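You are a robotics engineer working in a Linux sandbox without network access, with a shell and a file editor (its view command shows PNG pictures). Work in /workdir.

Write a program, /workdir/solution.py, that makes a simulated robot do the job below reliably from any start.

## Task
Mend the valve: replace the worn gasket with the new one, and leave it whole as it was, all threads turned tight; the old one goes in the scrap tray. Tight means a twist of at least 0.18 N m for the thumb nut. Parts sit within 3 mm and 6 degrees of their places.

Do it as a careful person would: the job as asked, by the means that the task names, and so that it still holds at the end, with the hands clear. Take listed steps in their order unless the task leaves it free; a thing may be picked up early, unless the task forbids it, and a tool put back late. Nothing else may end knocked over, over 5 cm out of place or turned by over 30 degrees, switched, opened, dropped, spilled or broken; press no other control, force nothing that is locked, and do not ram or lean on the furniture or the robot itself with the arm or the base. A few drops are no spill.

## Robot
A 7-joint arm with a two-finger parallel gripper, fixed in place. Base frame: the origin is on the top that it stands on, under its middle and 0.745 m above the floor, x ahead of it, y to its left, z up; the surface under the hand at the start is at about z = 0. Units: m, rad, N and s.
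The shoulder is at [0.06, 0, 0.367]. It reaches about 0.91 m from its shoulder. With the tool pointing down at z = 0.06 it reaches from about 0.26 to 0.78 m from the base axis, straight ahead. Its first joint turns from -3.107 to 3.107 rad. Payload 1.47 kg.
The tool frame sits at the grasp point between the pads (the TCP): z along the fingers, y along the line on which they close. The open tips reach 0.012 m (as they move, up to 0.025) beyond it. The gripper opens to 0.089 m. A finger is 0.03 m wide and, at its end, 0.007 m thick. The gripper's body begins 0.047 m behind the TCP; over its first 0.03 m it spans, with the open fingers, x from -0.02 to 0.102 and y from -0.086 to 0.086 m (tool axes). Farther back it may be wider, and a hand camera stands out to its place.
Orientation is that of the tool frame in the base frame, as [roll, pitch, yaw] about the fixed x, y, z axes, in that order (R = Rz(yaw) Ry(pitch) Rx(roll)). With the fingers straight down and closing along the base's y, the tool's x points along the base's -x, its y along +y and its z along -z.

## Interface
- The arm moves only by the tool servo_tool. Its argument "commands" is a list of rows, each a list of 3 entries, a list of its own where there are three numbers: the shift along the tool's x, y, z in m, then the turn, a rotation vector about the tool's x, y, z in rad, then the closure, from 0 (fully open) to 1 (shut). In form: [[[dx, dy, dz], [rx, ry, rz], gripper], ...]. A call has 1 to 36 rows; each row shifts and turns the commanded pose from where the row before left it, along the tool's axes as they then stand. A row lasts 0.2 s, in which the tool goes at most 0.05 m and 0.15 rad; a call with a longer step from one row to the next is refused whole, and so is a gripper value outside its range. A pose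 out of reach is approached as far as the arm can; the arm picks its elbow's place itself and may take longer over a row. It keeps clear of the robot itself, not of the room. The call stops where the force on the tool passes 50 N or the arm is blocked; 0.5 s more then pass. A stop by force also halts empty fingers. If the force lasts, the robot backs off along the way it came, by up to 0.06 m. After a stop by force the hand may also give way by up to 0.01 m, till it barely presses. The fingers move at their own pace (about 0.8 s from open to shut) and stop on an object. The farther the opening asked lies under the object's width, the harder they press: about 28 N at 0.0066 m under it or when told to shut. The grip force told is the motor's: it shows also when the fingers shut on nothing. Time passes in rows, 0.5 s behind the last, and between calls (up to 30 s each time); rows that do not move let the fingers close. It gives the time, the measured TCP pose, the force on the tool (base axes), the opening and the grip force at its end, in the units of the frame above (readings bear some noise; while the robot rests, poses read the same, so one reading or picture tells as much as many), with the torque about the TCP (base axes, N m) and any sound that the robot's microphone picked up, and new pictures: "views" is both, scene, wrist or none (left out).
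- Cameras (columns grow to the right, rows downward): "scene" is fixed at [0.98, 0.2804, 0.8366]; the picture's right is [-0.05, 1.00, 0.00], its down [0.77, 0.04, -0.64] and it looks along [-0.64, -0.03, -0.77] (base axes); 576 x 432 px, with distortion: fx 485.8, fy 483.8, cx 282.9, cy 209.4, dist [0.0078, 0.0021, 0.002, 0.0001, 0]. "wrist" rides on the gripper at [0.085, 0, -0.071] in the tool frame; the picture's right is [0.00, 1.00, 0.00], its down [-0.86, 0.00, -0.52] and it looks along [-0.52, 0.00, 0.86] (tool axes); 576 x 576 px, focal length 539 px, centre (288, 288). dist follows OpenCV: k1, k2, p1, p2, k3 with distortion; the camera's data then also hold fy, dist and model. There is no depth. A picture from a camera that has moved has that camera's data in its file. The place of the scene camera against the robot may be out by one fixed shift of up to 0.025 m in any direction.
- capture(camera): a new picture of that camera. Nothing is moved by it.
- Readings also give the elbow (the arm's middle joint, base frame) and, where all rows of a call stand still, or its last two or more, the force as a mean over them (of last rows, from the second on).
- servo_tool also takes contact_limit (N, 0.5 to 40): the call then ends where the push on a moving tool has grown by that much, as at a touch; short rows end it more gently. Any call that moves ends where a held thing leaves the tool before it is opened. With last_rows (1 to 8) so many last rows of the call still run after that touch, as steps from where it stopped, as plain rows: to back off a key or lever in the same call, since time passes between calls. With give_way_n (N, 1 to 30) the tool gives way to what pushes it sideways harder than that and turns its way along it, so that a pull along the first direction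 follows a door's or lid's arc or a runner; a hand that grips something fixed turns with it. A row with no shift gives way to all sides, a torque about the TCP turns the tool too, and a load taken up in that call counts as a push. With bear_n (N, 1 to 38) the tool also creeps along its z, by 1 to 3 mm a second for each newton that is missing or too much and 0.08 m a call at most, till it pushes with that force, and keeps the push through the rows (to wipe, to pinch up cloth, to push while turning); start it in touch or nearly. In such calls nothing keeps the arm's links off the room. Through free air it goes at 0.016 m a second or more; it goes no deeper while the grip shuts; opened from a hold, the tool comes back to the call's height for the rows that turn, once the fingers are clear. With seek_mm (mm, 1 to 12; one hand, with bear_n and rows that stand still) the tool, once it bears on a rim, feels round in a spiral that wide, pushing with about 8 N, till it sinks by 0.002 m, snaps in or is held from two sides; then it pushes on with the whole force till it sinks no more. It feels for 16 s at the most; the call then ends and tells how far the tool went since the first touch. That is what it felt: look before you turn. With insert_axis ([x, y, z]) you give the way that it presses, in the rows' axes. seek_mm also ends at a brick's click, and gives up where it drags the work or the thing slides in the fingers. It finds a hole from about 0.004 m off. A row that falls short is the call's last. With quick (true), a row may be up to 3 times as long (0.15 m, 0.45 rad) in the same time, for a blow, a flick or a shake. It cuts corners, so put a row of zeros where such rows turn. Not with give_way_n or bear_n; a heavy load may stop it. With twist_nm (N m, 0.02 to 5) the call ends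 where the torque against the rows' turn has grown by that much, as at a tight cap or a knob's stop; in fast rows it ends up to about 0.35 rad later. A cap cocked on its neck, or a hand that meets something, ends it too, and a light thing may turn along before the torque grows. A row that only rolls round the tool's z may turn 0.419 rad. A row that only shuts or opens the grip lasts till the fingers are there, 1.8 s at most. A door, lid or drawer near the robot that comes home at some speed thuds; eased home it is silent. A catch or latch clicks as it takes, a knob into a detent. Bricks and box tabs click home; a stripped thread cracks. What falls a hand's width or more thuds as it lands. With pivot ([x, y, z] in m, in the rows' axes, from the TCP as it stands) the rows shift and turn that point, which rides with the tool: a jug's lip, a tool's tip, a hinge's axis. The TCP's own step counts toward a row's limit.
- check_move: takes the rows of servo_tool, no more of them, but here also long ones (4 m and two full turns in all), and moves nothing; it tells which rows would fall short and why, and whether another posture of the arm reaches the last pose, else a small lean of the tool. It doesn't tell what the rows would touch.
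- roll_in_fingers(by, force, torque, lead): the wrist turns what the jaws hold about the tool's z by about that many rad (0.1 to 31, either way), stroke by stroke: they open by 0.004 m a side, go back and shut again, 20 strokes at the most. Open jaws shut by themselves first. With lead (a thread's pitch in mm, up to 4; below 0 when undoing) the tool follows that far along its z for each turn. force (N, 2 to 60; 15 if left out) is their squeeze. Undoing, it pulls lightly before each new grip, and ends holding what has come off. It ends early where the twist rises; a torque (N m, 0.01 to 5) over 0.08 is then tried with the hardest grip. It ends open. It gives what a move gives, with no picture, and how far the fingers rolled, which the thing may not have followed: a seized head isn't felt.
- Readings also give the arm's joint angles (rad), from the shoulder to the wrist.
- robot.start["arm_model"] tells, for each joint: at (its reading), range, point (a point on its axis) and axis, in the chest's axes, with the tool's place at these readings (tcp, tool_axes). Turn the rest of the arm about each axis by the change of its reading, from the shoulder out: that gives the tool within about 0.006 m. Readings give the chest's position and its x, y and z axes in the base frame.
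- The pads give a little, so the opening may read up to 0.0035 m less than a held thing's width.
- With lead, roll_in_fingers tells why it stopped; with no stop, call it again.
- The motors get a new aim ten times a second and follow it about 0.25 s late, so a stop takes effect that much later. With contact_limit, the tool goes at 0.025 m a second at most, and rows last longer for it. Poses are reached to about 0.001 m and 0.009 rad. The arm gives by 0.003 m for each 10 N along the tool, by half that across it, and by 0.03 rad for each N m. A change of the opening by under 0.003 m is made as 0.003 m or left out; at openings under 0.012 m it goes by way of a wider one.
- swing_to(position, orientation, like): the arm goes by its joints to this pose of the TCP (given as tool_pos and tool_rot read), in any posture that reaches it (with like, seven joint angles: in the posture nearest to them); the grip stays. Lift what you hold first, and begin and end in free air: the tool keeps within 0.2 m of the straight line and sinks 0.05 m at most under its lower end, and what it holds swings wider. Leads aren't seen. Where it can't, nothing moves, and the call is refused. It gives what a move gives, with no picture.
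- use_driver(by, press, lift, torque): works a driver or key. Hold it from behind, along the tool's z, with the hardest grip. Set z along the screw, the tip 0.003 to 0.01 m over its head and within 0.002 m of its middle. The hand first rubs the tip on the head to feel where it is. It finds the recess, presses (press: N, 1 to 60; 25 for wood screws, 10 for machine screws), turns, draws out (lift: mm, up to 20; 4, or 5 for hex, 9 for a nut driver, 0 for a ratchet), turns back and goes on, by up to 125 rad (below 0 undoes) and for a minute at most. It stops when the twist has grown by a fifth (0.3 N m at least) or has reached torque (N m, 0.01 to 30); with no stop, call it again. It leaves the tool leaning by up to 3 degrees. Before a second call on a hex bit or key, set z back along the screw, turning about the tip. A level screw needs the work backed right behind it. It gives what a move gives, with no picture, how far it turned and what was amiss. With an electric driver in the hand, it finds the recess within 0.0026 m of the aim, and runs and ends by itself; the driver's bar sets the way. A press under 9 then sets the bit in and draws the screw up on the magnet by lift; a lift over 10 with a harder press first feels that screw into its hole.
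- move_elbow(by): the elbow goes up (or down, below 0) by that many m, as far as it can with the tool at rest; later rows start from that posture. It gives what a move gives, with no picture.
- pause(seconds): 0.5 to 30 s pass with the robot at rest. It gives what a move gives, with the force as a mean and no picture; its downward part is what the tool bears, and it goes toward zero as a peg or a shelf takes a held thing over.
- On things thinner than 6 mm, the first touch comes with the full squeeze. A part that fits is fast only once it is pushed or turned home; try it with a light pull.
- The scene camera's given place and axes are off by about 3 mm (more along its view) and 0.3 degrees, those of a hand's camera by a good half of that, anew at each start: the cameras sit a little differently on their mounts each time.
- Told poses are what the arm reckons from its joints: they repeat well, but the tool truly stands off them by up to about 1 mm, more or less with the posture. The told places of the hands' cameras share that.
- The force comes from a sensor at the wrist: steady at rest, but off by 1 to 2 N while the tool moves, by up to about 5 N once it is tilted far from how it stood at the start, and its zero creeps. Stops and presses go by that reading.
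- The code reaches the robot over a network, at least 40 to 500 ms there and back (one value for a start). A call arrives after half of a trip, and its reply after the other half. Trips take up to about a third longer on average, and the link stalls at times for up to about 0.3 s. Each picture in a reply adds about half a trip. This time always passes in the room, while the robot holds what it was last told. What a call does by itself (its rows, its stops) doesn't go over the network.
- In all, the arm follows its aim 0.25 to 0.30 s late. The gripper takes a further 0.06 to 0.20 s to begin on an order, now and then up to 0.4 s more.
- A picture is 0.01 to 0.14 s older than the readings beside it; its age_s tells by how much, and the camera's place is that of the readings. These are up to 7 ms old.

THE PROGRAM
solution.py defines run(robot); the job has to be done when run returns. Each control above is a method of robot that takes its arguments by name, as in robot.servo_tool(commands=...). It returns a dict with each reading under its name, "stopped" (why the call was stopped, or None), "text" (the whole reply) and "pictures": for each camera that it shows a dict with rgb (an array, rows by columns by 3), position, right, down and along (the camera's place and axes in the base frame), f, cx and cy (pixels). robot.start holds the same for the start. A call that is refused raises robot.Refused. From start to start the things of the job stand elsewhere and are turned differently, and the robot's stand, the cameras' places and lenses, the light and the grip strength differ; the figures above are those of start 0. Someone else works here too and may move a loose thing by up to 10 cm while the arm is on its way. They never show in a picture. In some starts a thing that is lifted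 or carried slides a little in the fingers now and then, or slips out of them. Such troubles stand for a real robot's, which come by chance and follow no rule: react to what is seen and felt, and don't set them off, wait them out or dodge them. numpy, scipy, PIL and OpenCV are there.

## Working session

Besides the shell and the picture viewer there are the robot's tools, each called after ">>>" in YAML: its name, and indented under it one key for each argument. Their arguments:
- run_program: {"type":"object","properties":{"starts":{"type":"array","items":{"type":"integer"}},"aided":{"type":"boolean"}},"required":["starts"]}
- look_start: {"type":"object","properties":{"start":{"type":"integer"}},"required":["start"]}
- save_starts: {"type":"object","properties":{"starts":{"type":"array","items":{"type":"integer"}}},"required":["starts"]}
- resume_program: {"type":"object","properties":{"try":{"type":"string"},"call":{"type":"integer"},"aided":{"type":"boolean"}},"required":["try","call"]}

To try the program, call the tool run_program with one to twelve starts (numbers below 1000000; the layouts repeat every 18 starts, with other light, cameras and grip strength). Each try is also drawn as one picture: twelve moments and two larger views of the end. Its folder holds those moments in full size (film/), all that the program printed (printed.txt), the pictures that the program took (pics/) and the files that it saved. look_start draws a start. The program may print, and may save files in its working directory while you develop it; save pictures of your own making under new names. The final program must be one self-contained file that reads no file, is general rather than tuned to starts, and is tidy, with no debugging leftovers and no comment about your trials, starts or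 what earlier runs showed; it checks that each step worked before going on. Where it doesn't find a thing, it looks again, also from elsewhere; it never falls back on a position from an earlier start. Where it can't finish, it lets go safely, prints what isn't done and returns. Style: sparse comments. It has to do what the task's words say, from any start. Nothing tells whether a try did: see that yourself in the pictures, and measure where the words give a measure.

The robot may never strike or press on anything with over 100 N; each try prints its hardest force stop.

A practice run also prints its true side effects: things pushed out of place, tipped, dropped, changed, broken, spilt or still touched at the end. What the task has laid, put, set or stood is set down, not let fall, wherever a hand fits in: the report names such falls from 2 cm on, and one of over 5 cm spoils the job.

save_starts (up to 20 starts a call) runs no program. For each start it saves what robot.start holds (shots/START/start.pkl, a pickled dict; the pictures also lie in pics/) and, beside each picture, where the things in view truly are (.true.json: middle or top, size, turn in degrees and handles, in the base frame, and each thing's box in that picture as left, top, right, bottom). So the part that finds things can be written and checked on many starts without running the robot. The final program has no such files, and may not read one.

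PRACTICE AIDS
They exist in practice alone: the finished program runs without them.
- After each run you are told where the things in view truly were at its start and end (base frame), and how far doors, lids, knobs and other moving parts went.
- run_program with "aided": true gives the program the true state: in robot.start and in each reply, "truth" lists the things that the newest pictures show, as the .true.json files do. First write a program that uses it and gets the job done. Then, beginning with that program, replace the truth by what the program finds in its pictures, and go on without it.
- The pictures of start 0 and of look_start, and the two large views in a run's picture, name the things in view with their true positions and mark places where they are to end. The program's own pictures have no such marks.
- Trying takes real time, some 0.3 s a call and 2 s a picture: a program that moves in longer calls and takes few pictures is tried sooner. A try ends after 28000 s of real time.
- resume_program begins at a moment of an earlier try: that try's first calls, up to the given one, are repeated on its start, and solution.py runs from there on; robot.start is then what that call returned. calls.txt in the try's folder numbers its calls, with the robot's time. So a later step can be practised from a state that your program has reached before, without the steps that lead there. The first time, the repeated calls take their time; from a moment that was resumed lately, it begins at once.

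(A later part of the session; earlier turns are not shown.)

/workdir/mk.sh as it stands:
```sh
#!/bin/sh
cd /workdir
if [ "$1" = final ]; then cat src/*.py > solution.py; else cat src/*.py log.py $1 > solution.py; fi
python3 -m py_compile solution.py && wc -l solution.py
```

```bash
cd /workdir && cat src/g_job.py
```

```text
PITCH = 0.001
NUT_TURNS = 6.1
SEEN = 0.35
TALLEST = 0.29
# Where a part is to go: its poses, the height from which it is felt down, and how closely it has to lie.
Place = namedtuple('Place', 'poses lead slack')


def viewpoint(point, distance):
    """An easy pose of the hand whose camera has the point in its middle."""
    def leaning(tilt):
        return hand_at(point, azimuth(frame(point)), tilt) @ frame(-LENS - distance * LENS_AXIS)

    return leaning(min(np.arange(-0.2, 1.25, 0.1), key=lambda tilt: strain(leaning(tilt)) + 0.3 * abs(tilt - 0.3)))


class Site:
    """What is known of the workplace, and how to get about in it."""

    def __init__(self, robot):
        self.arm = Arm(robot)
        self.handle, self.nuts, self.lid, self.rotor, self.worn, self.new = make_parts()
        self.parts = [self.handle, *self.nuts, self.lid, self.rotor, self.worn, self.new]
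        self.valve = self.tray = self.bench = self.load = None

    def things(self, *without):
        """(middle, radius, top) of what is known to stand on the bench."""
        things = list(STAND)
        for part in self.parts:
            if part.pose is not None and part not in without:
                things += part.bulk()
        if self.valve is not None:
            things += [(self.valve[:3, 3], 0.1, 0.05), (self.valve[:3, 3], 0.062, 0.08)]
            things += [(stud, 0.014, 0.098) for stud in apply(self.valve, polar(STUD_CIRCLE, STUD_ANGLES))]
        if self.tray is not None:
            things += [(apply(self.tray @ T, np.array([0.037, 0.037, 0])), 0.055, 0.022) for T in turns(4)]
        return things

    def travel(self, goal):
        """Gets the hand to the goal, by way of a change of posture if the arm has wound itself up."""
        try:
            self.cross(goal)
        except Cramped:
            self.arm.untwist(azimuth(goal))
            self.cross(goal)

    def cross(self, goal):
        """Goes up, across and down, so that the hand and its load pass over everything."""
        arm, load = self.arm, self.load
        low = np.vstack([HAND, fingertips(arm.opening), *([apply(load.held, load.hull)] if load else [])])
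        points = np.vstack([apply(T, low) - T[2, 3] * UP for T in [arm.aim, *way(arm.aim, goal, 0.02)]])
        height = max(arm.aim[2, 3], goal[2, 3], 0.01 - points[:, 2].min())
        for middle, radius, top in self.things(load):
            height = np.max(top + 0.018 - points[beside(points, middle) < radius + 0.015, 2], initial=height)
        if self.bench:
            height = np.max(TALLEST - points[self.bench.gap(points + height * UP) < -0.01, 2], initial=height)
        stops = raised(arm.aim, height - arm.aim[2, 3]), raised(goal, height - goal[2, 3]), goal
        for stop, go in zip(stops, (arm.move, arm.move, arm.approach)):
            if max(differ(arm.aim, stop)) > 0.002:
                go(stop)

    def look(self, point, distance, shift=(0, 0, 0)):
        """A picture of the point from that far, or from high up where there is no room."""
        hand = frame(shift) @ viewpoint(point, distance)
        if self.bench is None or self.bench.gap(apply(hand, HAND), self.things()).min() < 0.005:
            hand = frame(shift) @ viewpoint(point, 0.45)
            hand[2, 3] = max(hand[2, 3], TALLEST + 0.03)
        self.arm.opening = FULL_OPEN
        self.travel(hand)
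        return self.arm.picture()

    def views(self, middle):
        """Pictures from high above, of the middle first and then of rings round it."""
        offsets = [np.zeros(3), *polar(0.2, np.arange(6) * PI / 3), *polar(0.38, np.arange(10) * PI / 5)]
        for point in middle * [1, 1, 0] + np.array(offsets):
            if within_reach(point):
                with suppress(Blocked):
                    yield self.look(point, 0.5)

    def search(self, name, spot, least, middle, pictures=()):
        """The best sighting in the given pictures, or else the first one on a look round."""
        found, views = best_of(map(spot, pictures)), self.views(middle)
        while found.quality < least:
            picture = next(views, None)
            if picture is None:
                raise Stuck(f'the {name} is nowhere to be seen')
            found = spot(picture)
        return found.pose

    def survey(self):
        arm = self.arm
        scene = arm.picture('scene')
        rough = self.search('valve', spot_valve, 0.35, SHOULDER + [0.4, 0, 0], [scene])
        bearing, pictures = azimuth(rough), []
        station = SHOULDER + polar(max(apart(rough[:3, 3], SHOULDER), 0.36), bearing, 0.34)
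        for heading in bearing + np.array([2.36, 0.79, -0.79, -2.36]):
            self.travel(hand_at(station + polar(0.04, heading), heading))
            pictures.append(arm.picture())
        arm.balance = (WOOD / WOOD[1] / wood_colour(pictures, rough)).astype(np.float32)
        for picture in pictures:
            picture.balance = arm.balance
        self.measure_valve(pictures, rough)
        at = self.valve[:3, 3]
        self.tray = self.search('scrap tray', spot_tray, 0.3, at, [*pictures, scene])
        pictures += [self.look(point, 0.45) for point in ((self.tray[:3, 3] + at) / 2, self.tray[:3, 3])]
        self.tray = self.search('scrap tray', spot_tray, 0.7, self.tray[:3, 3], pictures)

        def spot_gasket(picture):
            return best_of(self.new.standing(picture, lambda places: places[beside(places, at) > 0.02][:5]))

        self.new.pose = self.search('new gasket', spot_gasket, 0.5, at, pictures)
        self.bench = Bench(self.valve, pictures, self.things())

    def measure_valve(self, pictures, rough):
        """Finds the valve and the camera's own error together, from far and near at several headings."""
        arm, sightings = self.arm, []

        def sight(picture, guess, accuracy):
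            if guess.quality < 0.35:
                return guess
            found = locate([picture], lambda T: VALVE, [guess.pose], (0.004, 0.004, 0.002, 0, 0, 0.05))
            if found.quality >= 0.55:
                sightings.append((picture, found.pose, accuracy))
            return found

        self.search('valve', lambda picture: sight(picture, spot_valve(picture), 0.001), 0.55, rough[:3, 3], pictures)
        valve, _ = calibrate(sightings, arm.mount)
        for off in (-2.1, 0.0, 2.1):
            self.travel(hand_at(valve[:3, 3] + 0.215 * UP, azimuth(valve) + off))
            sight(arm.picture(), Fit(1.0, valve), 0.0003)
        self.valve, arm.mount = calibrate(sightings, arm.mount)
        for picture in pictures:
            picture.eye = picture.hand @ arm.mount
        seats = [HANDLE_Z * UP, *polar(STUD_CIRCLE, STUD_ANGLES, NUT_Z), LID_Z * UP, ROTOR_Z * UP, GASKET_Z * UP]
        for part, seat in zip(self.parts, seats):
            part.pose = part.home = self.valve @ frame(seat)

    def match(self, part, picture, guess, spread, **about):
        upright = lean_of(guess) < TIPPED
        solids = part.solids if upright else part.tipped
        found = locate([picture], lambda T: solids + placed(BODY, inv(T) @ self.valve), [guess], spread, **about)
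        pose = part.turned_like(found.pose, guess)
        if part is self.rotor and upright:
            pose = pose @ level((0, 0, 0), rib_turn(picture, pose))
        return Fit(found.quality, pose)

    def see(self, part):
        """Looks at the part from where the hand is; tells how far it is from where it was thought."""
        found = self.match(part, self.arm.picture(), part.pose, (0.003, 0.003, 0.0005, 0, 0, 0.08))
        if found.quality < SEEN:
            raise Lost(f'the {part.name} is not where it was')
        shift, _ = differ(found.pose, part.pose)
        part.pose = found.pose
        return shift

    def see_in_hand(self, part):
        """Measures how the part sits in the fingers; tells whether it shows there."""
        picture, hand = self.arm.picture(), self.arm.pose
        pads = hand @ frame((0, 0, 0.015))
        still, slid = (self.match(part, picture, hand @ part.held, spread, about=lambda T: pads) for spread in
                       ((0.001, 0.0005, 0.0007, 0.005, 0.01, 0.02), (0.003, 0.001, 0.004, 0.02, 0.1, 0.08)))
        found = slid if slid.quality > still.quality + 0.1 else still
        if found.quality > SEEN:
            part.pose, part.held = found.pose, inv(hand) @ found.pose
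        return found.quality > SEEN

    def find(self, part):
        """Looks round for the part, whichever way up it lies."""
        ruled_out = [other.middle for other in self.parts if other is not part and other.name == part.name]
        for picture in self.views(part.middle):
            for quality, rough in self.sightings(part, picture, ruled_out):
                middle = apply(rough, part.heart)
                if quality > 0.45 and all(np.linalg.norm(middle - other) > 0.012 for other in ruled_out):
                    if self.examine(part, rough):
                        return
                    ruled_out.append(middle)
        raise Stuck(f'the {part.name} is nowhere to be seen')

    def sightings(self, part, picture, ruled_out):
        def choose(places):
            places = places[within_reach(places)]
            for other in ruled_out:
                places = places[np.linalg.norm(picture.project(places) - picture.project(other), axis=1) > 14]
            return places[np.argsort(self.bench.inland(places) < -0.03, kind='stable')[:5]]

        for guess in part.pose, part.home:
            if guess is not None:
                yield self.match(part, picture, guess, (0.004, 0.004, 0.004, 0.08, 0.08, 0.1))
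        yield from part.standing(picture, choose)
        yield from part.lying(picture, choose, self.valve)

    def examine(self, part, rough):
        """Makes out from three near views how the part lies; tells whether it is there at all."""
        middle, pictures = apply(rough, part.heart), []
        for shift in polar(0.06, STUD_ANGLES):
            with suppress(Blocked):
                pictures.append(self.look(middle, 0.28, shift))
        if len(pictures) < 2:
            return False
        found = part.make_out(pictures, [rough, *(frame(middle) @ T for T in part.attitudes)], self.valve)
        if found.quality < 0.45 or part.bottom(found.pose) < -0.008:
            return False
        part.pose = part.turned_like(part.settled(found.pose), part.pose)
        return True


class Job(Site):
    """Handles the parts."""

    def __init__(self, robot):
        super().__init__(robot)
        self.gape = FULL_OPEN  # the opening that lets go of what was last gripped
        self.origin = None  # the place from which the load was taken
        self.target = None  # the pose that the hand was last making for
        self.failed = []

    def round_about(self, part, pose):
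        """The things near that pose of the part, but for those that it sits in or on."""
        middle = apply(pose, part.heart)
        return [thing for thing in self.things(part) if thing[1] < apart(thing[0], middle) < 0.4]

    def awkward(self, hand, opening, things):
        """How hard it is to bring the hand to that pose."""
        room = self.bench.gap(apply(hand, np.vstack([HAND, fingertips(opening)])), things).min()
        tried = sum(distance < 0.012 and angle < 0.4 for distance, angle in (differ(hand, T) for T in self.failed))
        return strain(hand) + 100 * max(0.012 - room, 0) + 1000 * max(-headroom(hand, opening), 0) + 2 * tried

    def best_grip(self, part, goals):
        here, there = self.round_about(part, part.pose), self.round_about(part, goals[0])

        def cost(grip):
            novel = part.habit is not None and not np.allclose(grip, part.habit)
            return (self.awkward(part.pose @ grip, part.hold.opening, here) + 0.3 * novel
                    + min(self.awkward(T @ grip, part.hold.opening, there) for T in goals))

        return min(part.hold.frames, key=cost)

    def reach(self, part, grip, hold):
        """Brings the open fingers round the part, following it if it is moved meanwhile."""
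        def backed(distance):
            return frame(distance * axis + hold.slide * aside) @ part.pose @ grip

        arm, self.target = self.arm, part.pose @ grip
        arm.opening = self.gape = hold.opening
        axis = part.pose[:3, 2] if part.upright else UP
        aside = polar(1, np.arctan2(part.pose[1, 2], part.pose[0, 2]))
        tips = apply(self.target, fingertips(hold.opening))
        above = (apply(part.pose, part.hull) @ axis).max() - (tips @ axis).min() + 0.008
        self.travel(backed(above + 0.04))
        if arm.twisted:
            arm.untwist(azimuth(self.target))
        for _ in range(4):
            self.travel(backed(above + 0.04))
            if self.see(part) < 0.006:
                arm.approach(backed(above))
                if self.see(part) < 0.002:
                    break
        else:
            raise Lost(f'the {part.name} does not keep still')
        for goal, direction in [(backed(0), axis), (part.pose @ grip, aside)][:2 if hold.slide else 1]:
            if not (arm.glide(goal, 5, 0.003, direction) or arm.glide(goal, 8, axis=direction)):
                if differ(arm.aim, goal)[0] > 0.003:
                    raise Blocked(f'the fingers would not go round the {part.name}')

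    def pick(self, part, grip, hold):
        """Grips the part, frees it and lifts it clear."""
        arm = self.arm
        self.reach(part, grip, hold)
        part.held = inv(arm.pose) @ part.pose
        arm.set_fingers(0.0)
        if abs(arm.width - hold.width) > 0.0035 or not self.see_in_hand(part) and part.upright:
            raise Blocked(f'the {part.name} could not be gripped')
        at_home = part.home is not None and differ(part.pose, part.home)[0] < 0.008 and part.upright
        if at_home and part.habit is None:
            part.home, part.habit = part.pose, grip
        if at_home and part in self.nuts:
            self.unscrew(part)
        arm.holding, self.load = True, part
        self.origin = Place([part.pose], part.lead if at_home else 0.012, 0.0)
        arm.move(raised(arm.aim, self.origin.lead + 0.008), 0.003 if part is self.handle else 0.01)

    def release(self):
        self.load = None
        self.arm.set_fingers(self.gape)
        self.arm.move(raised(self.arm.aim, 0.04), 0.015)

    def put(self, part, place):
        """Lowers the held part until it rests in its place."""
        arm, things = self.arm, self.round_about(part, place.poses[0])
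        goal = min(place.poses, key=lambda T: self.awkward(T @ inv(part.held), self.gape, things))
        self.target = goal @ inv(part.held)
        self.travel(raised(self.target, place.lead + 0.008))
        for nudge in [np.zeros(3), np.zeros(3), *polar(np.linspace(0.001, 0.002, 8), np.arange(8) * 2.4)]:
            self.see_in_hand(part)
            hand = frame(nudge) @ goal @ inv(part.held)
            arm.approach(raised(hand, place.lead + 0.003))
            for limit in (4, 8):
                if arm.glide(raised(hand, -0.008), limit):
                    raise Blocked(f'nothing bears the {part.name}')
                part.pose = arm.pose @ part.held
                if part.pose[2, 3] < goal[2, 3] + 0.002:
                    return
            arm.move(raised(arm.aim, hand[2, 3] - arm.aim[2, 3] + place.lead + 0.008), 0.01)
        raise Blocked(f'the {part.name} would not go into its place')

    def turn_over(self, part):
        """Picks the part up with the hand leaning one way, and sets it down leaning the other."""
        def cost(grip, slight):
            aside = frame(part.pinch.slide * part.pose[:3, 2] * [1, 1, 0])
            return (slight + min(left for _, left in part.layings(inv(grip)))
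                    + max(self.awkward(T @ part.pose @ grip, part.pinch.opening, here) for T in (np.eye(4), aside)))

        here = self.round_about(part, part.pose)
        options = list(part.pinches())
        if not options:
            raise Stuck(f'there is no hold on the {part.name} as it lies')
        self.pick(part, min(options, key=lambda option: cost(*option))[0], part.pinch)
        spot = self.parking(part).poses[0]
        there = self.round_about(part, spot)
        options = [(spot @ T @ hand, left) for hand, left in part.layings(part.held) for T in turns(18)]
        self.target, _ = min(options, key=lambda option: option[1] + self.awkward(option[0], self.gape, there))
        self.travel(raised(self.target, 0.025))
        self.arm.glide(raised(self.target, -0.001), 4)
        part.pose = self.arm.pose @ part.held
        self.gape = min(self.gape + part.pinch.slide, FULL_OPEN)
        self.release()

    def parking(self, part):
        if part.parking is None:
            booked = [(p.parking, p.radius, p.height) for p in self.parts if p.parking is not None and p.habit is None]
            part.parking = self.bench.parking(part, self.things(part) + booked, [T[:3, 3] for T in self.failed])
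        return Place([frame(part.parking) @ T for T in turns(18)], 0.004, 0.012)

    def free_hand(self):
        """Puts what is held back where it came from, or else down where it is, and lets go."""
        arm, part = self.arm, self.load
        with suppress(Stuck):
            try:
                if arm.holding:
                    self.put(part, self.origin)
            except Blocked:
                arm.glide(raised(arm.aim, -part.bottom(arm.aim @ part.held)), 4, 0.004)
        if part:
            part.pose = arm.pose @ part.held
        with suppress(Blocked):
            self.release()

    def carry(self, part, where, fasten=None):
        """Takes the part to its place, and starts over when it is lost or the way is barred."""
        for attempt in range(14):
            place = where(part)
            offsets = [np.array(differ(part.pose, T)) / [1, 25] for T in place.poses]
            if not fasten and min(map(max, offsets)) < place.slack * max(1, attempt / 3):
                return
            try:
                if not part.upright:
                    self.turn_over(part)
                    self.find(part)
                    continue
                self.pick(part, self.best_grip(part, place.poses), part.hold)
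                self.put(part, place)
                if fasten:
                    return fasten(part)
                self.release()
                self.see(part)
            except (Lost, Blocked) as setback:
                if isinstance(setback, Blocked):
                    self.failed.append(self.target)
                    part.parking = None
                self.free_hand()
                self.find(part)
        raise Stuck(f'the {part.name} could not be brought to its place')

    def stroke(self, nut, sense, **guards):
        """Turns the nut by as much as the wrist allows: 1 does it up, -1 undoes it."""
        arm = self.arm
        arm.opening, arm.holding, self.load = nut.hold.opening, False, None
        arm.roll(-sense * arm.roll_room()[sense < 0], start=hand_at(nut.pose[:3, 3] + 0.034 * UP, heading_of(arm.aim)))
        arm.trim()
        arm.opening, start = 0.0, coordinates(arm.aim)[3]
        free = arm.roll(sense * arm.roll_room()[sense > 0], PITCH, **guards)
        if arm.width < nut.hold.width - 0.004:
            raise Lost('a thumb nut is not between the fingers')
        nut.pose = raised(nut.pose, PITCH * (coordinates(arm.aim)[3] - start) / (2 * PI))
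        return free

    def withstands(self, pull):
        """Whether the gripped thing stays put under a pull; if not, it is left lifted."""
        hand = self.arm.aim
        if self.arm.glide(raised(hand, 0.006), pull):
            return False
        self.arm.glide(hand, 10)
        return True

    def unscrew(self, nut):
        for _ in range(16):
            self.stroke(nut, -1)
            nut.held = inv(self.arm.aim) @ nut.pose
            if nut.pose[2, 3] - nut.home[2, 3] > NUT_TURNS * PITCH and not self.withstands(6):
                return
        raise Blocked('a thumb nut would not come off')

    def start_thread(self, nut):
        """Turns the held nut back and then onto its stud, and tries it with a light pull."""
        arm = self.arm
        seat, (back, on) = raised(arm.aim @ nut.held, -0.0005), arm.roll_room()
        angles = [(-a, 0) for a in np.arange(0, back, 0.14)] + [(a - back, a) for a in np.arange(0, back + on, 0.14)]
        arm.follow([level(seat[:3, 3] - PITCH * turned / (2 * PI) * UP, -angle) @ frame(-seat[:3, 3])
                    @ seat @ inv(nut.held) for angle, turned in angles])
        nut.pose = raised(nut.home, PITCH * (NUT_TURNS - (back + on) / (2 * PI)))
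        if not self.withstands(4):
            raise Blocked('the thread did not take')

    def do_up(self, nut):
        self.start_thread(nut)
        for _ in range(16):
            step = 0.41 if nut.pose[2, 3] - nut.home[2, 3] > 1.2 * PITCH else 0.15
            if not self.stroke(nut, 1, step=step, twist_nm=0.18) and self.tighten(nut):
                if nut.pose[2, 3] - nut.home[2, 3] > 2.5 * PITCH:
                    break
                return self.release()
        raise Blocked('a thumb nut would not come tight on the lid')

    def tighten(self, nut):
        """Turns on in small steps until the twist holds; tells whether it does."""
        arm = self.arm
        if arm.roll_room()[1] < 1.5:
            arm.set_fingers(nut.hold.opening)
            arm.roll(-1.5)
            arm.set_fingers(0.0)
        twists = []
        while len(twists) < 18 and (len(twists) < 2 or min(twists[-2:]) < 0.27):
            arm.roll(0.07, PITCH)
            twists.append(arm.twist)
        return min(twists[-2:]) >= 0.27 or np.median(twists[-7:]) > 0.2

    def plan(self):
        self.survey()
        for part in (self.lid, self.rotor, self.handle, *self.nuts):
            self.parking(part)

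    def take_off(self, part):
        self.carry(part, self.parking)

    def put_on(self, part, count=1, lift=0.0, fasten=None):
        poses = [raised(part.home, lift) @ T for T in turns(count)]
        self.carry(part, lambda _: Place(poses, part.lead, 0.003), fasten)

    def screw_on(self, nut):
        self.put_on(nut, 24, NUT_TURNS * PITCH, self.do_up)

    def scrap(self, gasket):
        def in_tray(_):
            self.tray = self.search('scrap tray', spot_tray, 0.5, self.tray[:3, 3])
            return Place([raised(self.tray, 0.004) @ T for T in turns(18)], 0.022, 0.02)

        self.carry(gasket, in_tray)
        self.new.home = gasket.home

    def snap_on(self, handle):
        arm = self.arm
        arm.replies = ''
        for _ in range(5):
            self.put_on(handle, lift=0.0007)
            top = hand_at(handle.pose[:3, 3] + (handle.height + 0.025) * UP, azimuth(handle.pose))
            with suppress(Lost, Blocked):
                self.travel(raised(top, 0.02))
                arm.set_fingers(0.0)
                arm.glide(raised(top, -0.004), 3)
                arm.follow([arm.aim] * 20, bear_n=38, give_way_n=2)
                arm.move(raised(arm.aim, 0.04), 0.015)
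            if 'snap' in arm.replies:
                return
            self.find(handle)
        raise Stuck('the handle did not snap on')

    def inspect(self):
        def whole(picture):
            return locate([picture], lambda T: VALVE, [self.valve], (0.002, 0.002, 0.001, 0, 0, 0.02))

        self.search('whole valve', whole, 0.55, self.valve[:3, 3])

    def steps(self):
        return [('look the valve over', self.plan),
                ('pull the handle off', self.take_off, self.handle),
                *((f'undo nut {k}', self.take_off, nut) for k, nut in enumerate(self.nuts, 1)),
                ('lift the lid off', self.take_off, self.lid),
                ('lift the rotor out', self.take_off, self.rotor),
                ('put the worn gasket in the scrap tray', self.scrap, self.worn),
                ('fit the new gasket', self.put_on, self.new, 5),
                ('put the rotor back', self.put_on, self.rotor),
                ('put the lid back', self.put_on, self.lid),
                *((f'do up nut {k}', self.screw_on, nut) for k, nut in enumerate(self.nuts, 1)),
                ('press the handle on', self.snap_on, self.handle),
                ('check the result', self.inspect)]

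    def withdraw(self):
        self.free_hand()
        with suppress(Blocked):
            self.arm.move(raised(self.arm.aim, max(TALLEST - self.arm.aim[2, 3], 0)))


def run(robot):
    job = Job(robot)
    steps = job.steps()
    try:
        while steps:
            _, step, *arguments = steps[0]
            step(*arguments)
            steps.pop(0)
    except Stuck as reason:
        print(f'Stopped: {reason}. Not done: {", ".join(name for name, *_ in steps)}.')
    job.withdraw()
```

```bash
cd /workdir && ./mk.sh && cat drop.py && cat slides.py
```

```text
1563 solution.py


# ---- development: let go of the load in mid-carry ----
_D = dict(left=None, chance=lambda part: 0.0, rng=None, seed=0)
_follow = Arm.follow
def _dfollow(self, poses, **guards):
    if _D['left'] is None or not self.holding or guards:
        return _follow(self, poses, **guards)
    n = _D['left']
    if n >= len(poses):
        _D['left'] -= len(poses)
        return _follow(self, poses, **guards)
    _D['left'] = None
    some = [self.aim, *poses[:n + 3]][:37]
    wide = min(self.width + 0.012, FULL_OPEN)
    rows = [row(a, b, 0.0 if k < n else wide) for k, (a, b) in enumerate(zip(some, some[1:]))]
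    self.now = self.robot.servo_tool(commands=rows)
    self.aim, self.holding, self.opening = some[-1], False, wide
    self.now = self.robot.servo_tool(commands=[row(self.aim, self.aim, wide)] * 3)
    _p('INJECTED at', _show(self.aim))
    raise Lost('it slipped out of the fingers')
Arm.follow = _dfollow
def _arm_drop(job, r, part, *a, **k):
    if _D['rng'] is None:
        _D['rng'] = np.random.default_rng(int(np.asarray(_T['robot'].start['pictures']['scene']['rgb']).sum()) + _D['seed'])
    _D['left'] = int(_D['rng'].integers(5, 20)) if _D['rng'].random() < _D['chance'](part) else None
_hook(Job, 'pick', after=_arm_drop)
import glob, re, sys, numpy as np
for f in sorted(sum((glob.glob(f'runs/{int(r):03d}_*/log.txt') for r in sys.argv[1:]), [])):
    for l in open(f):
        m = re.search(r'hand (.*?) #(\d+) (\[.*?\]) chg (\[.*?\]) (\[.*?\]) w (\S+)', l)
        if m:
            q, d, a = (np.array(eval(m.group(k))) for k in (3, 4, 5))
            t = re.search(r'tilt (\d+) err (\[.*?\]) dyaw (\S+)', l)
            e = np.abs(eval(t.group(2))).max() if t else 0
            if np.abs(d).max() > 2.2 or np.abs(a).max() > 2.5 or q.max() < 0.45 or e > 2.6:
                print(f[5:16], l.strip()[:11], m.group(1), '#' + m.group(2), q, d, a, m.group(6), t and t.groups())
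```

>>> run_program:
  starts: [48,49,55,56,57,58,59,60]
  aided: true

```text
start 48: the program ran to its end; ended at 2304 s after 943 calls; force stops 0; side effects: none; picture: runs/039_start48/film.png
truly, at the start (base frame, m): new gasket middle [0.362, 0.405, 0.005], turned 87.0 degrees; valve lid middle [0.213, 0.353, 0.1], turned 45.0 degrees; thumb nut middle [0.169, 0.397, 0.095], turned 45.0 degrees; thumb nut middle [0.203, 0.269, 0.096], turned 45.0 degrees; thumb nut middle [0.296, 0.363, 0.096], turned 45.0 degrees; valve handle middle [0.223, 0.343, 0.145], turned 45.0 degrees; valve scrap top [0.435, 0.647, 0.004], turned 45.0 degrees
truly, at the end (base frame, m): new gasket middle [0.372, 0.456, 0.005], turned 87.0 degrees; valve rotor middle [0.223, 0.344, 0.106], turned 45.0 degrees; valve spring middle [0.223, 0.344, 0.084], turned 45.0 degrees; thrust washer middle [0.223, 0.344, 0.097], turned 45.0 degrees; valve lid middle [0.494, 0.464, 0.02], turned 40.0 degrees; thumb nut middle [0.273, 0.623, 0.01], turned 59.0 degrees; thumb nut middle [0.263, 0.193, 0.01], turned 33.0 degrees; thumb nut middle [0.323, 0.223, 0.01], turned 98.0 degrees; valve handle middle [0.383, 0.294, 0.018], turned 80.0 degrees; valve scrap top [0.435, 0.647, 0.004], turned 45.0 degrees
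Stopped: the rotor is nowhere to be seen. Not done: lift the rotor out, put the worn gasket in the scrap tray, fit the new gasket, put the rotor back, put the lid back, do up nut 1, do up nut 2, do up nut 3, press the handle on, check the result.
936 2304.3 END cpu 282 {'FIND': 13, 'UNTWIST': 14, 'BLOCKED': 1, 'CRAMPED': 27, 'TURNOVER': 1, 'REFUSED': 7}

start 49: the program ran to its end; ended at 1103 s after 437 calls; force stops 0; side effects: none; picture: runs/039_start49/film.png
truly, at the start (base frame, m): new gasket middle [0.419, 0.452, 0.005], turned 143.0 degrees; valve lid middle [0.248, 0.388, 0.1], turned 45.0 degrees; thumb nut middle [0.204, 0.432, 0.095], turned 45.0 degrees; thumb nut middle [0.238, 0.305, 0.096], turned 45.0 degrees; thumb nut middle [0.332, 0.398, 0.096], turned 45.0 degrees; valve handle middle [0.258, 0.378, 0.145], turned 45.0 degrees; valve scrap top [0.47, 0.682, 0.004], turned 45.0 degrees
truly, at the end (base frame, m): valve lid middle [0.249, 0.388, 0.1], turned 45.0 degrees; thumb nut middle [0.204, 0.432, 0.096], turned 132.0 degrees; thumb nut middle [0.238, 0.305, 0.096], turned 129.0 degrees; thumb nut middle [0.332, 0.398, 0.096], turned -77.0 degrees; valve handle middle [0.258, 0.379, 0.145], turned 45.0 degrees; worn gasket middle [0.47, 0.683, 0.009], turned 148.0 degrees; valve scrap top [0.471, 0.683, 0.004], turned 45.0 degrees; leaflet middle [0.059, 0.596, 0.133], turned 45.0 degrees
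437 1102.9 END cpu 31 {'FIND': 1}

start 55: the program ran to its end; ended at 1127 s after 464 calls; force stops 0; side effects: none; picture: runs/039_start55/film.png
truly, at the start (base frame, m): new gasket middle [0.381, 0.471, 0.005], turned -51.0 degrees; valve lid middle [0.213, 0.353, 0.1], turned 45.0 degrees; thumb nut middle [0.169, 0.397, 0.095], turned 45.0 degrees; thumb nut middle [0.203, 0.269, 0.096], turned 45.0 degrees; thumb nut middle [0.296, 0.363, 0.096], turned 45.0 degrees; valve handle middle [0.223, 0.343, 0.145], turned 45.0 degrees; valve scrap top [0.435, 0.647, 0.004], turned 45.0 degrees
truly, at the end (base frame, m): valve lid middle [0.213, 0.353, 0.1], turned 45.0 degrees; thumb nut middle [0.169, 0.397, 0.096], turned 130.0 degrees; thumb nut middle [0.203, 0.269, 0.096], turned 98.0 degrees; thumb nut middle [0.296, 0.363, 0.096], turned -142.0 degrees; valve handle middle [0.223, 0.343, 0.145], turned 45.0 degrees; worn gasket middle [0.435, 0.646, 0.009], turned 142.0 degrees; valve scrap top [0.435, 0.647, 0.004], turned 45.0 degrees
464 1126.9 END cpu 29 {'FIND': 1, 'BLOCKED': 1}

start 56: the program ran to its end; ended at 1151 s after 459 calls; force stops 0; side effects: none; picture: runs/039_start56/film.png
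truly, at the start (base frame, m): new gasket middle [0.266, 0.534, 0.005], turned 135.0 degrees; valve rotor middle [0.223, 0.343, 0.106], turned 45.0 degrees; valve lid middle [0.213, 0.353, 0.1], turned 45.0 degrees; thumb nut middle [0.169, 0.397, 0.095], turned 45.0 degrees; thumb nut middle [0.203, 0.269, 0.096], turned 45.0 degrees; thumb nut middle [0.296, 0.363, 0.096], turned 45.0 degrees; valve handle middle [0.223, 0.343, 0.145], turned 45.0 degrees; valve scrap top [0.435, 0.647, 0.004], turned 45.0 degrees
truly, at the end (base frame, m): valve rotor middle [0.223, 0.343, 0.106], turned 43.0 degrees; valve lid middle [0.214, 0.353, 0.1], turned 45.0 degrees; thumb nut middle [0.169, 0.397, 0.096], turned 137.0 degrees; thumb nut middle [0.203, 0.269, 0.096], turned 125.0 degrees; thumb nut middle [0.296, 0.363, 0.096], turned 23.0 degrees; valve handle middle [0.223, 0.343, 0.145], turned 45.0 degrees; worn gasket middle [0.435, 0.65, 0.009], turned 148.0 degrees; valve scrap top [0.435, 0.647, 0.004], turned 45.0 degrees
457 1150.6 END cpu 52 {'FIND': 1, 'UNTWIST': 1, 'CRAMPED': 1, 'slipped': 1}

start 57: the program ran to its end; ended at 1094 s after 444 calls; force stops 0; side effects: none; picture: runs/039_start57/film.png
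truly, at the start (base frame, m): new gasket middle [0.386, 0.32, 0.005], turned -60.0 degrees; valve lid middle [0.213, 0.282, 0.1], turned 45.0 degrees; thumb nut middle [0.169, 0.326, 0.095], turned 45.0 degrees; thumb nut middle [0.203, 0.199, 0.096], turned 45.0 degrees; thumb nut middle [0.296, 0.292, 0.096], turned 45.0 degrees; valve handle middle [0.223, 0.272, 0.145], turned 45.0 degrees; valve scrap top [0.435, 0.576, 0.004], turned 45.0 degrees
truly, at the end (base frame, m): valve lid middle [0.213, 0.282, 0.1], turned 45.0 degrees; thumb nut middle [0.169, 0.326, 0.096], turned -165.0 degrees; thumb nut middle [0.203, 0.199, 0.096], turned -179.0 degrees; thumb nut middle [0.296, 0.292, 0.096], turned 82.0 degrees; valve handle middle [0.223, 0.272, 0.145], turned 45.0 degrees; worn gasket middle [0.436, 0.578, 0.009], turned 142.0 degrees; valve scrap top [0.435, 0.577, 0.004], turned 45.0 degrees
444 1094.2 END cpu 28 {'FIND': 1, 'UNTWIST': 1}

start 58: the program ran to its end; ended at 1131 s after 429 calls; force stops 0; side effects: none; picture: runs/039_start58/film.png
truly, at the start (base frame, m): new gasket middle [0.459, 0.361, 0.005], turned 85.0 degrees; valve rotor middle [0.258, 0.308, 0.106], turned 45.0 degrees; valve lid middle [0.248, 0.317, 0.1], turned 45.0 degrees; thumb nut middle [0.204, 0.361, 0.095], turned 45.0 degrees; thumb nut middle [0.238, 0.234, 0.096], turned 45.0 degrees; thumb nut middle [0.332, 0.327, 0.096], turned 45.0 degrees; valve handle middle [0.258, 0.308, 0.145], turned 45.0 degrees; valve scrap top [0.47, 0.612, 0.004], turned 45.0 degrees; leaflet middle [0.109, 0.6, 0.133], turned 48.0 degrees
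truly, at the end (base frame, m): valve rotor middle [0.258, 0.308, 0.106], turned 45.0 degrees; valve lid middle [0.249, 0.318, 0.1], turned 45.0 degrees; thumb nut middle [0.204, 0.361, 0.096], turned -117.0 degrees; thumb nut middle [0.238, 0.234, 0.096], turned 132.0 degrees; thumb nut middle [0.332, 0.327, 0.096], turned 47.0 degrees; valve handle middle [0.258, 0.308, 0.145], turned 45.0 degrees; worn gasket middle [0.473, 0.615, 0.009], turned 142.0 degrees; valve scrap top [0.471, 0.612, 0.004], turned 45.0 degrees
429 1130.4 END cpu 27 {}

start 59: the program ran to its end; ended at 1155 s after 448 calls; force stops 0; side effects: none; picture: runs/039_start59/film.png
truly, at the start (base frame, m): new gasket middle [0.383, -0.334, 0.005], turned 57.0 degrees; valve rotor middle [0.237, -0.187, 0.106], turned -45.0 degrees; valve lid middle [0.247, -0.178, 0.1], turned -45.0 degrees; thumb nut middle [0.291, -0.134, 0.095], turned -45.0 degrees; thumb nut middle [0.164, -0.168, 0.096], turned -45.0 degrees; thumb nut middle [0.257, -0.261, 0.096], turned -45.0 degrees; valve handle middle [0.237, -0.187, 0.145], turned -45.0 degrees; valve scrap top [0.541, -0.399, 0.004], turned -45.0 degrees
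truly, at the end (base frame, m): valve rotor middle [0.237, -0.187, 0.106], turned -46.0 degrees; valve lid middle [0.247, -0.177, 0.1], turned -45.0 degrees; thumb nut middle [0.291, -0.134, 0.096], turned 90.0 degrees; thumb nut middle [0.164, -0.168, 0.096], turned 126.0 degrees; thumb nut middle [0.257, -0.261, 0.096], turned -1.0 degrees; valve handle middle [0.237, -0.187, 0.145], turned -45.0 degrees; worn gasket middle [0.543, -0.4, 0.009], turned 48.0 degrees; valve scrap top [0.541, -0.399, 0.004], turned -45.0 degrees
448 1155.2 END cpu 26 {'UNTWIST': 2}

start 60: the program ran to its end; ended at 1095 s after 429 calls; force stops 0; side effects: none; picture: runs/039_start60/film.png
truly, at the start (base frame, m): new gasket middle [0.204, 0.383, 0.005], turned 159.0 degrees; valve lid middle [0.284, 0.282, 0.1], turned 45.0 degrees; thumb nut middle [0.24, 0.326, 0.095], turned 45.0 degrees; thumb nut middle [0.274, 0.199, 0.096], turned 45.0 degrees; thumb nut middle [0.367, 0.292, 0.096], turned 45.0 degrees; valve handle middle [0.294, 0.272, 0.145], turned 45.0 degrees; scrap tray middle [0.506, 0.576, 0.011], turned 45.0 degrees
truly, at the end (base frame, m): valve lid middle [0.284, 0.283, 0.1], turned 45.0 degrees; thumb nut middle [0.24, 0.326, 0.096], turned -116.0 degrees; thumb nut middle [0.274, 0.199, 0.096], turned 137.0 degrees; thumb nut middle [0.367, 0.292, 0.096], turned 78.0 degrees; valve handle middle [0.293, 0.273, 0.145], turned 45.0 degrees; worn gasket middle [0.506, 0.578, 0.009], turned 148.0 degrees; valve scrap top [0.506, 0.577, 0.004], turned 45.0 degrees
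429 1095.3 END cpu 25 {}
```

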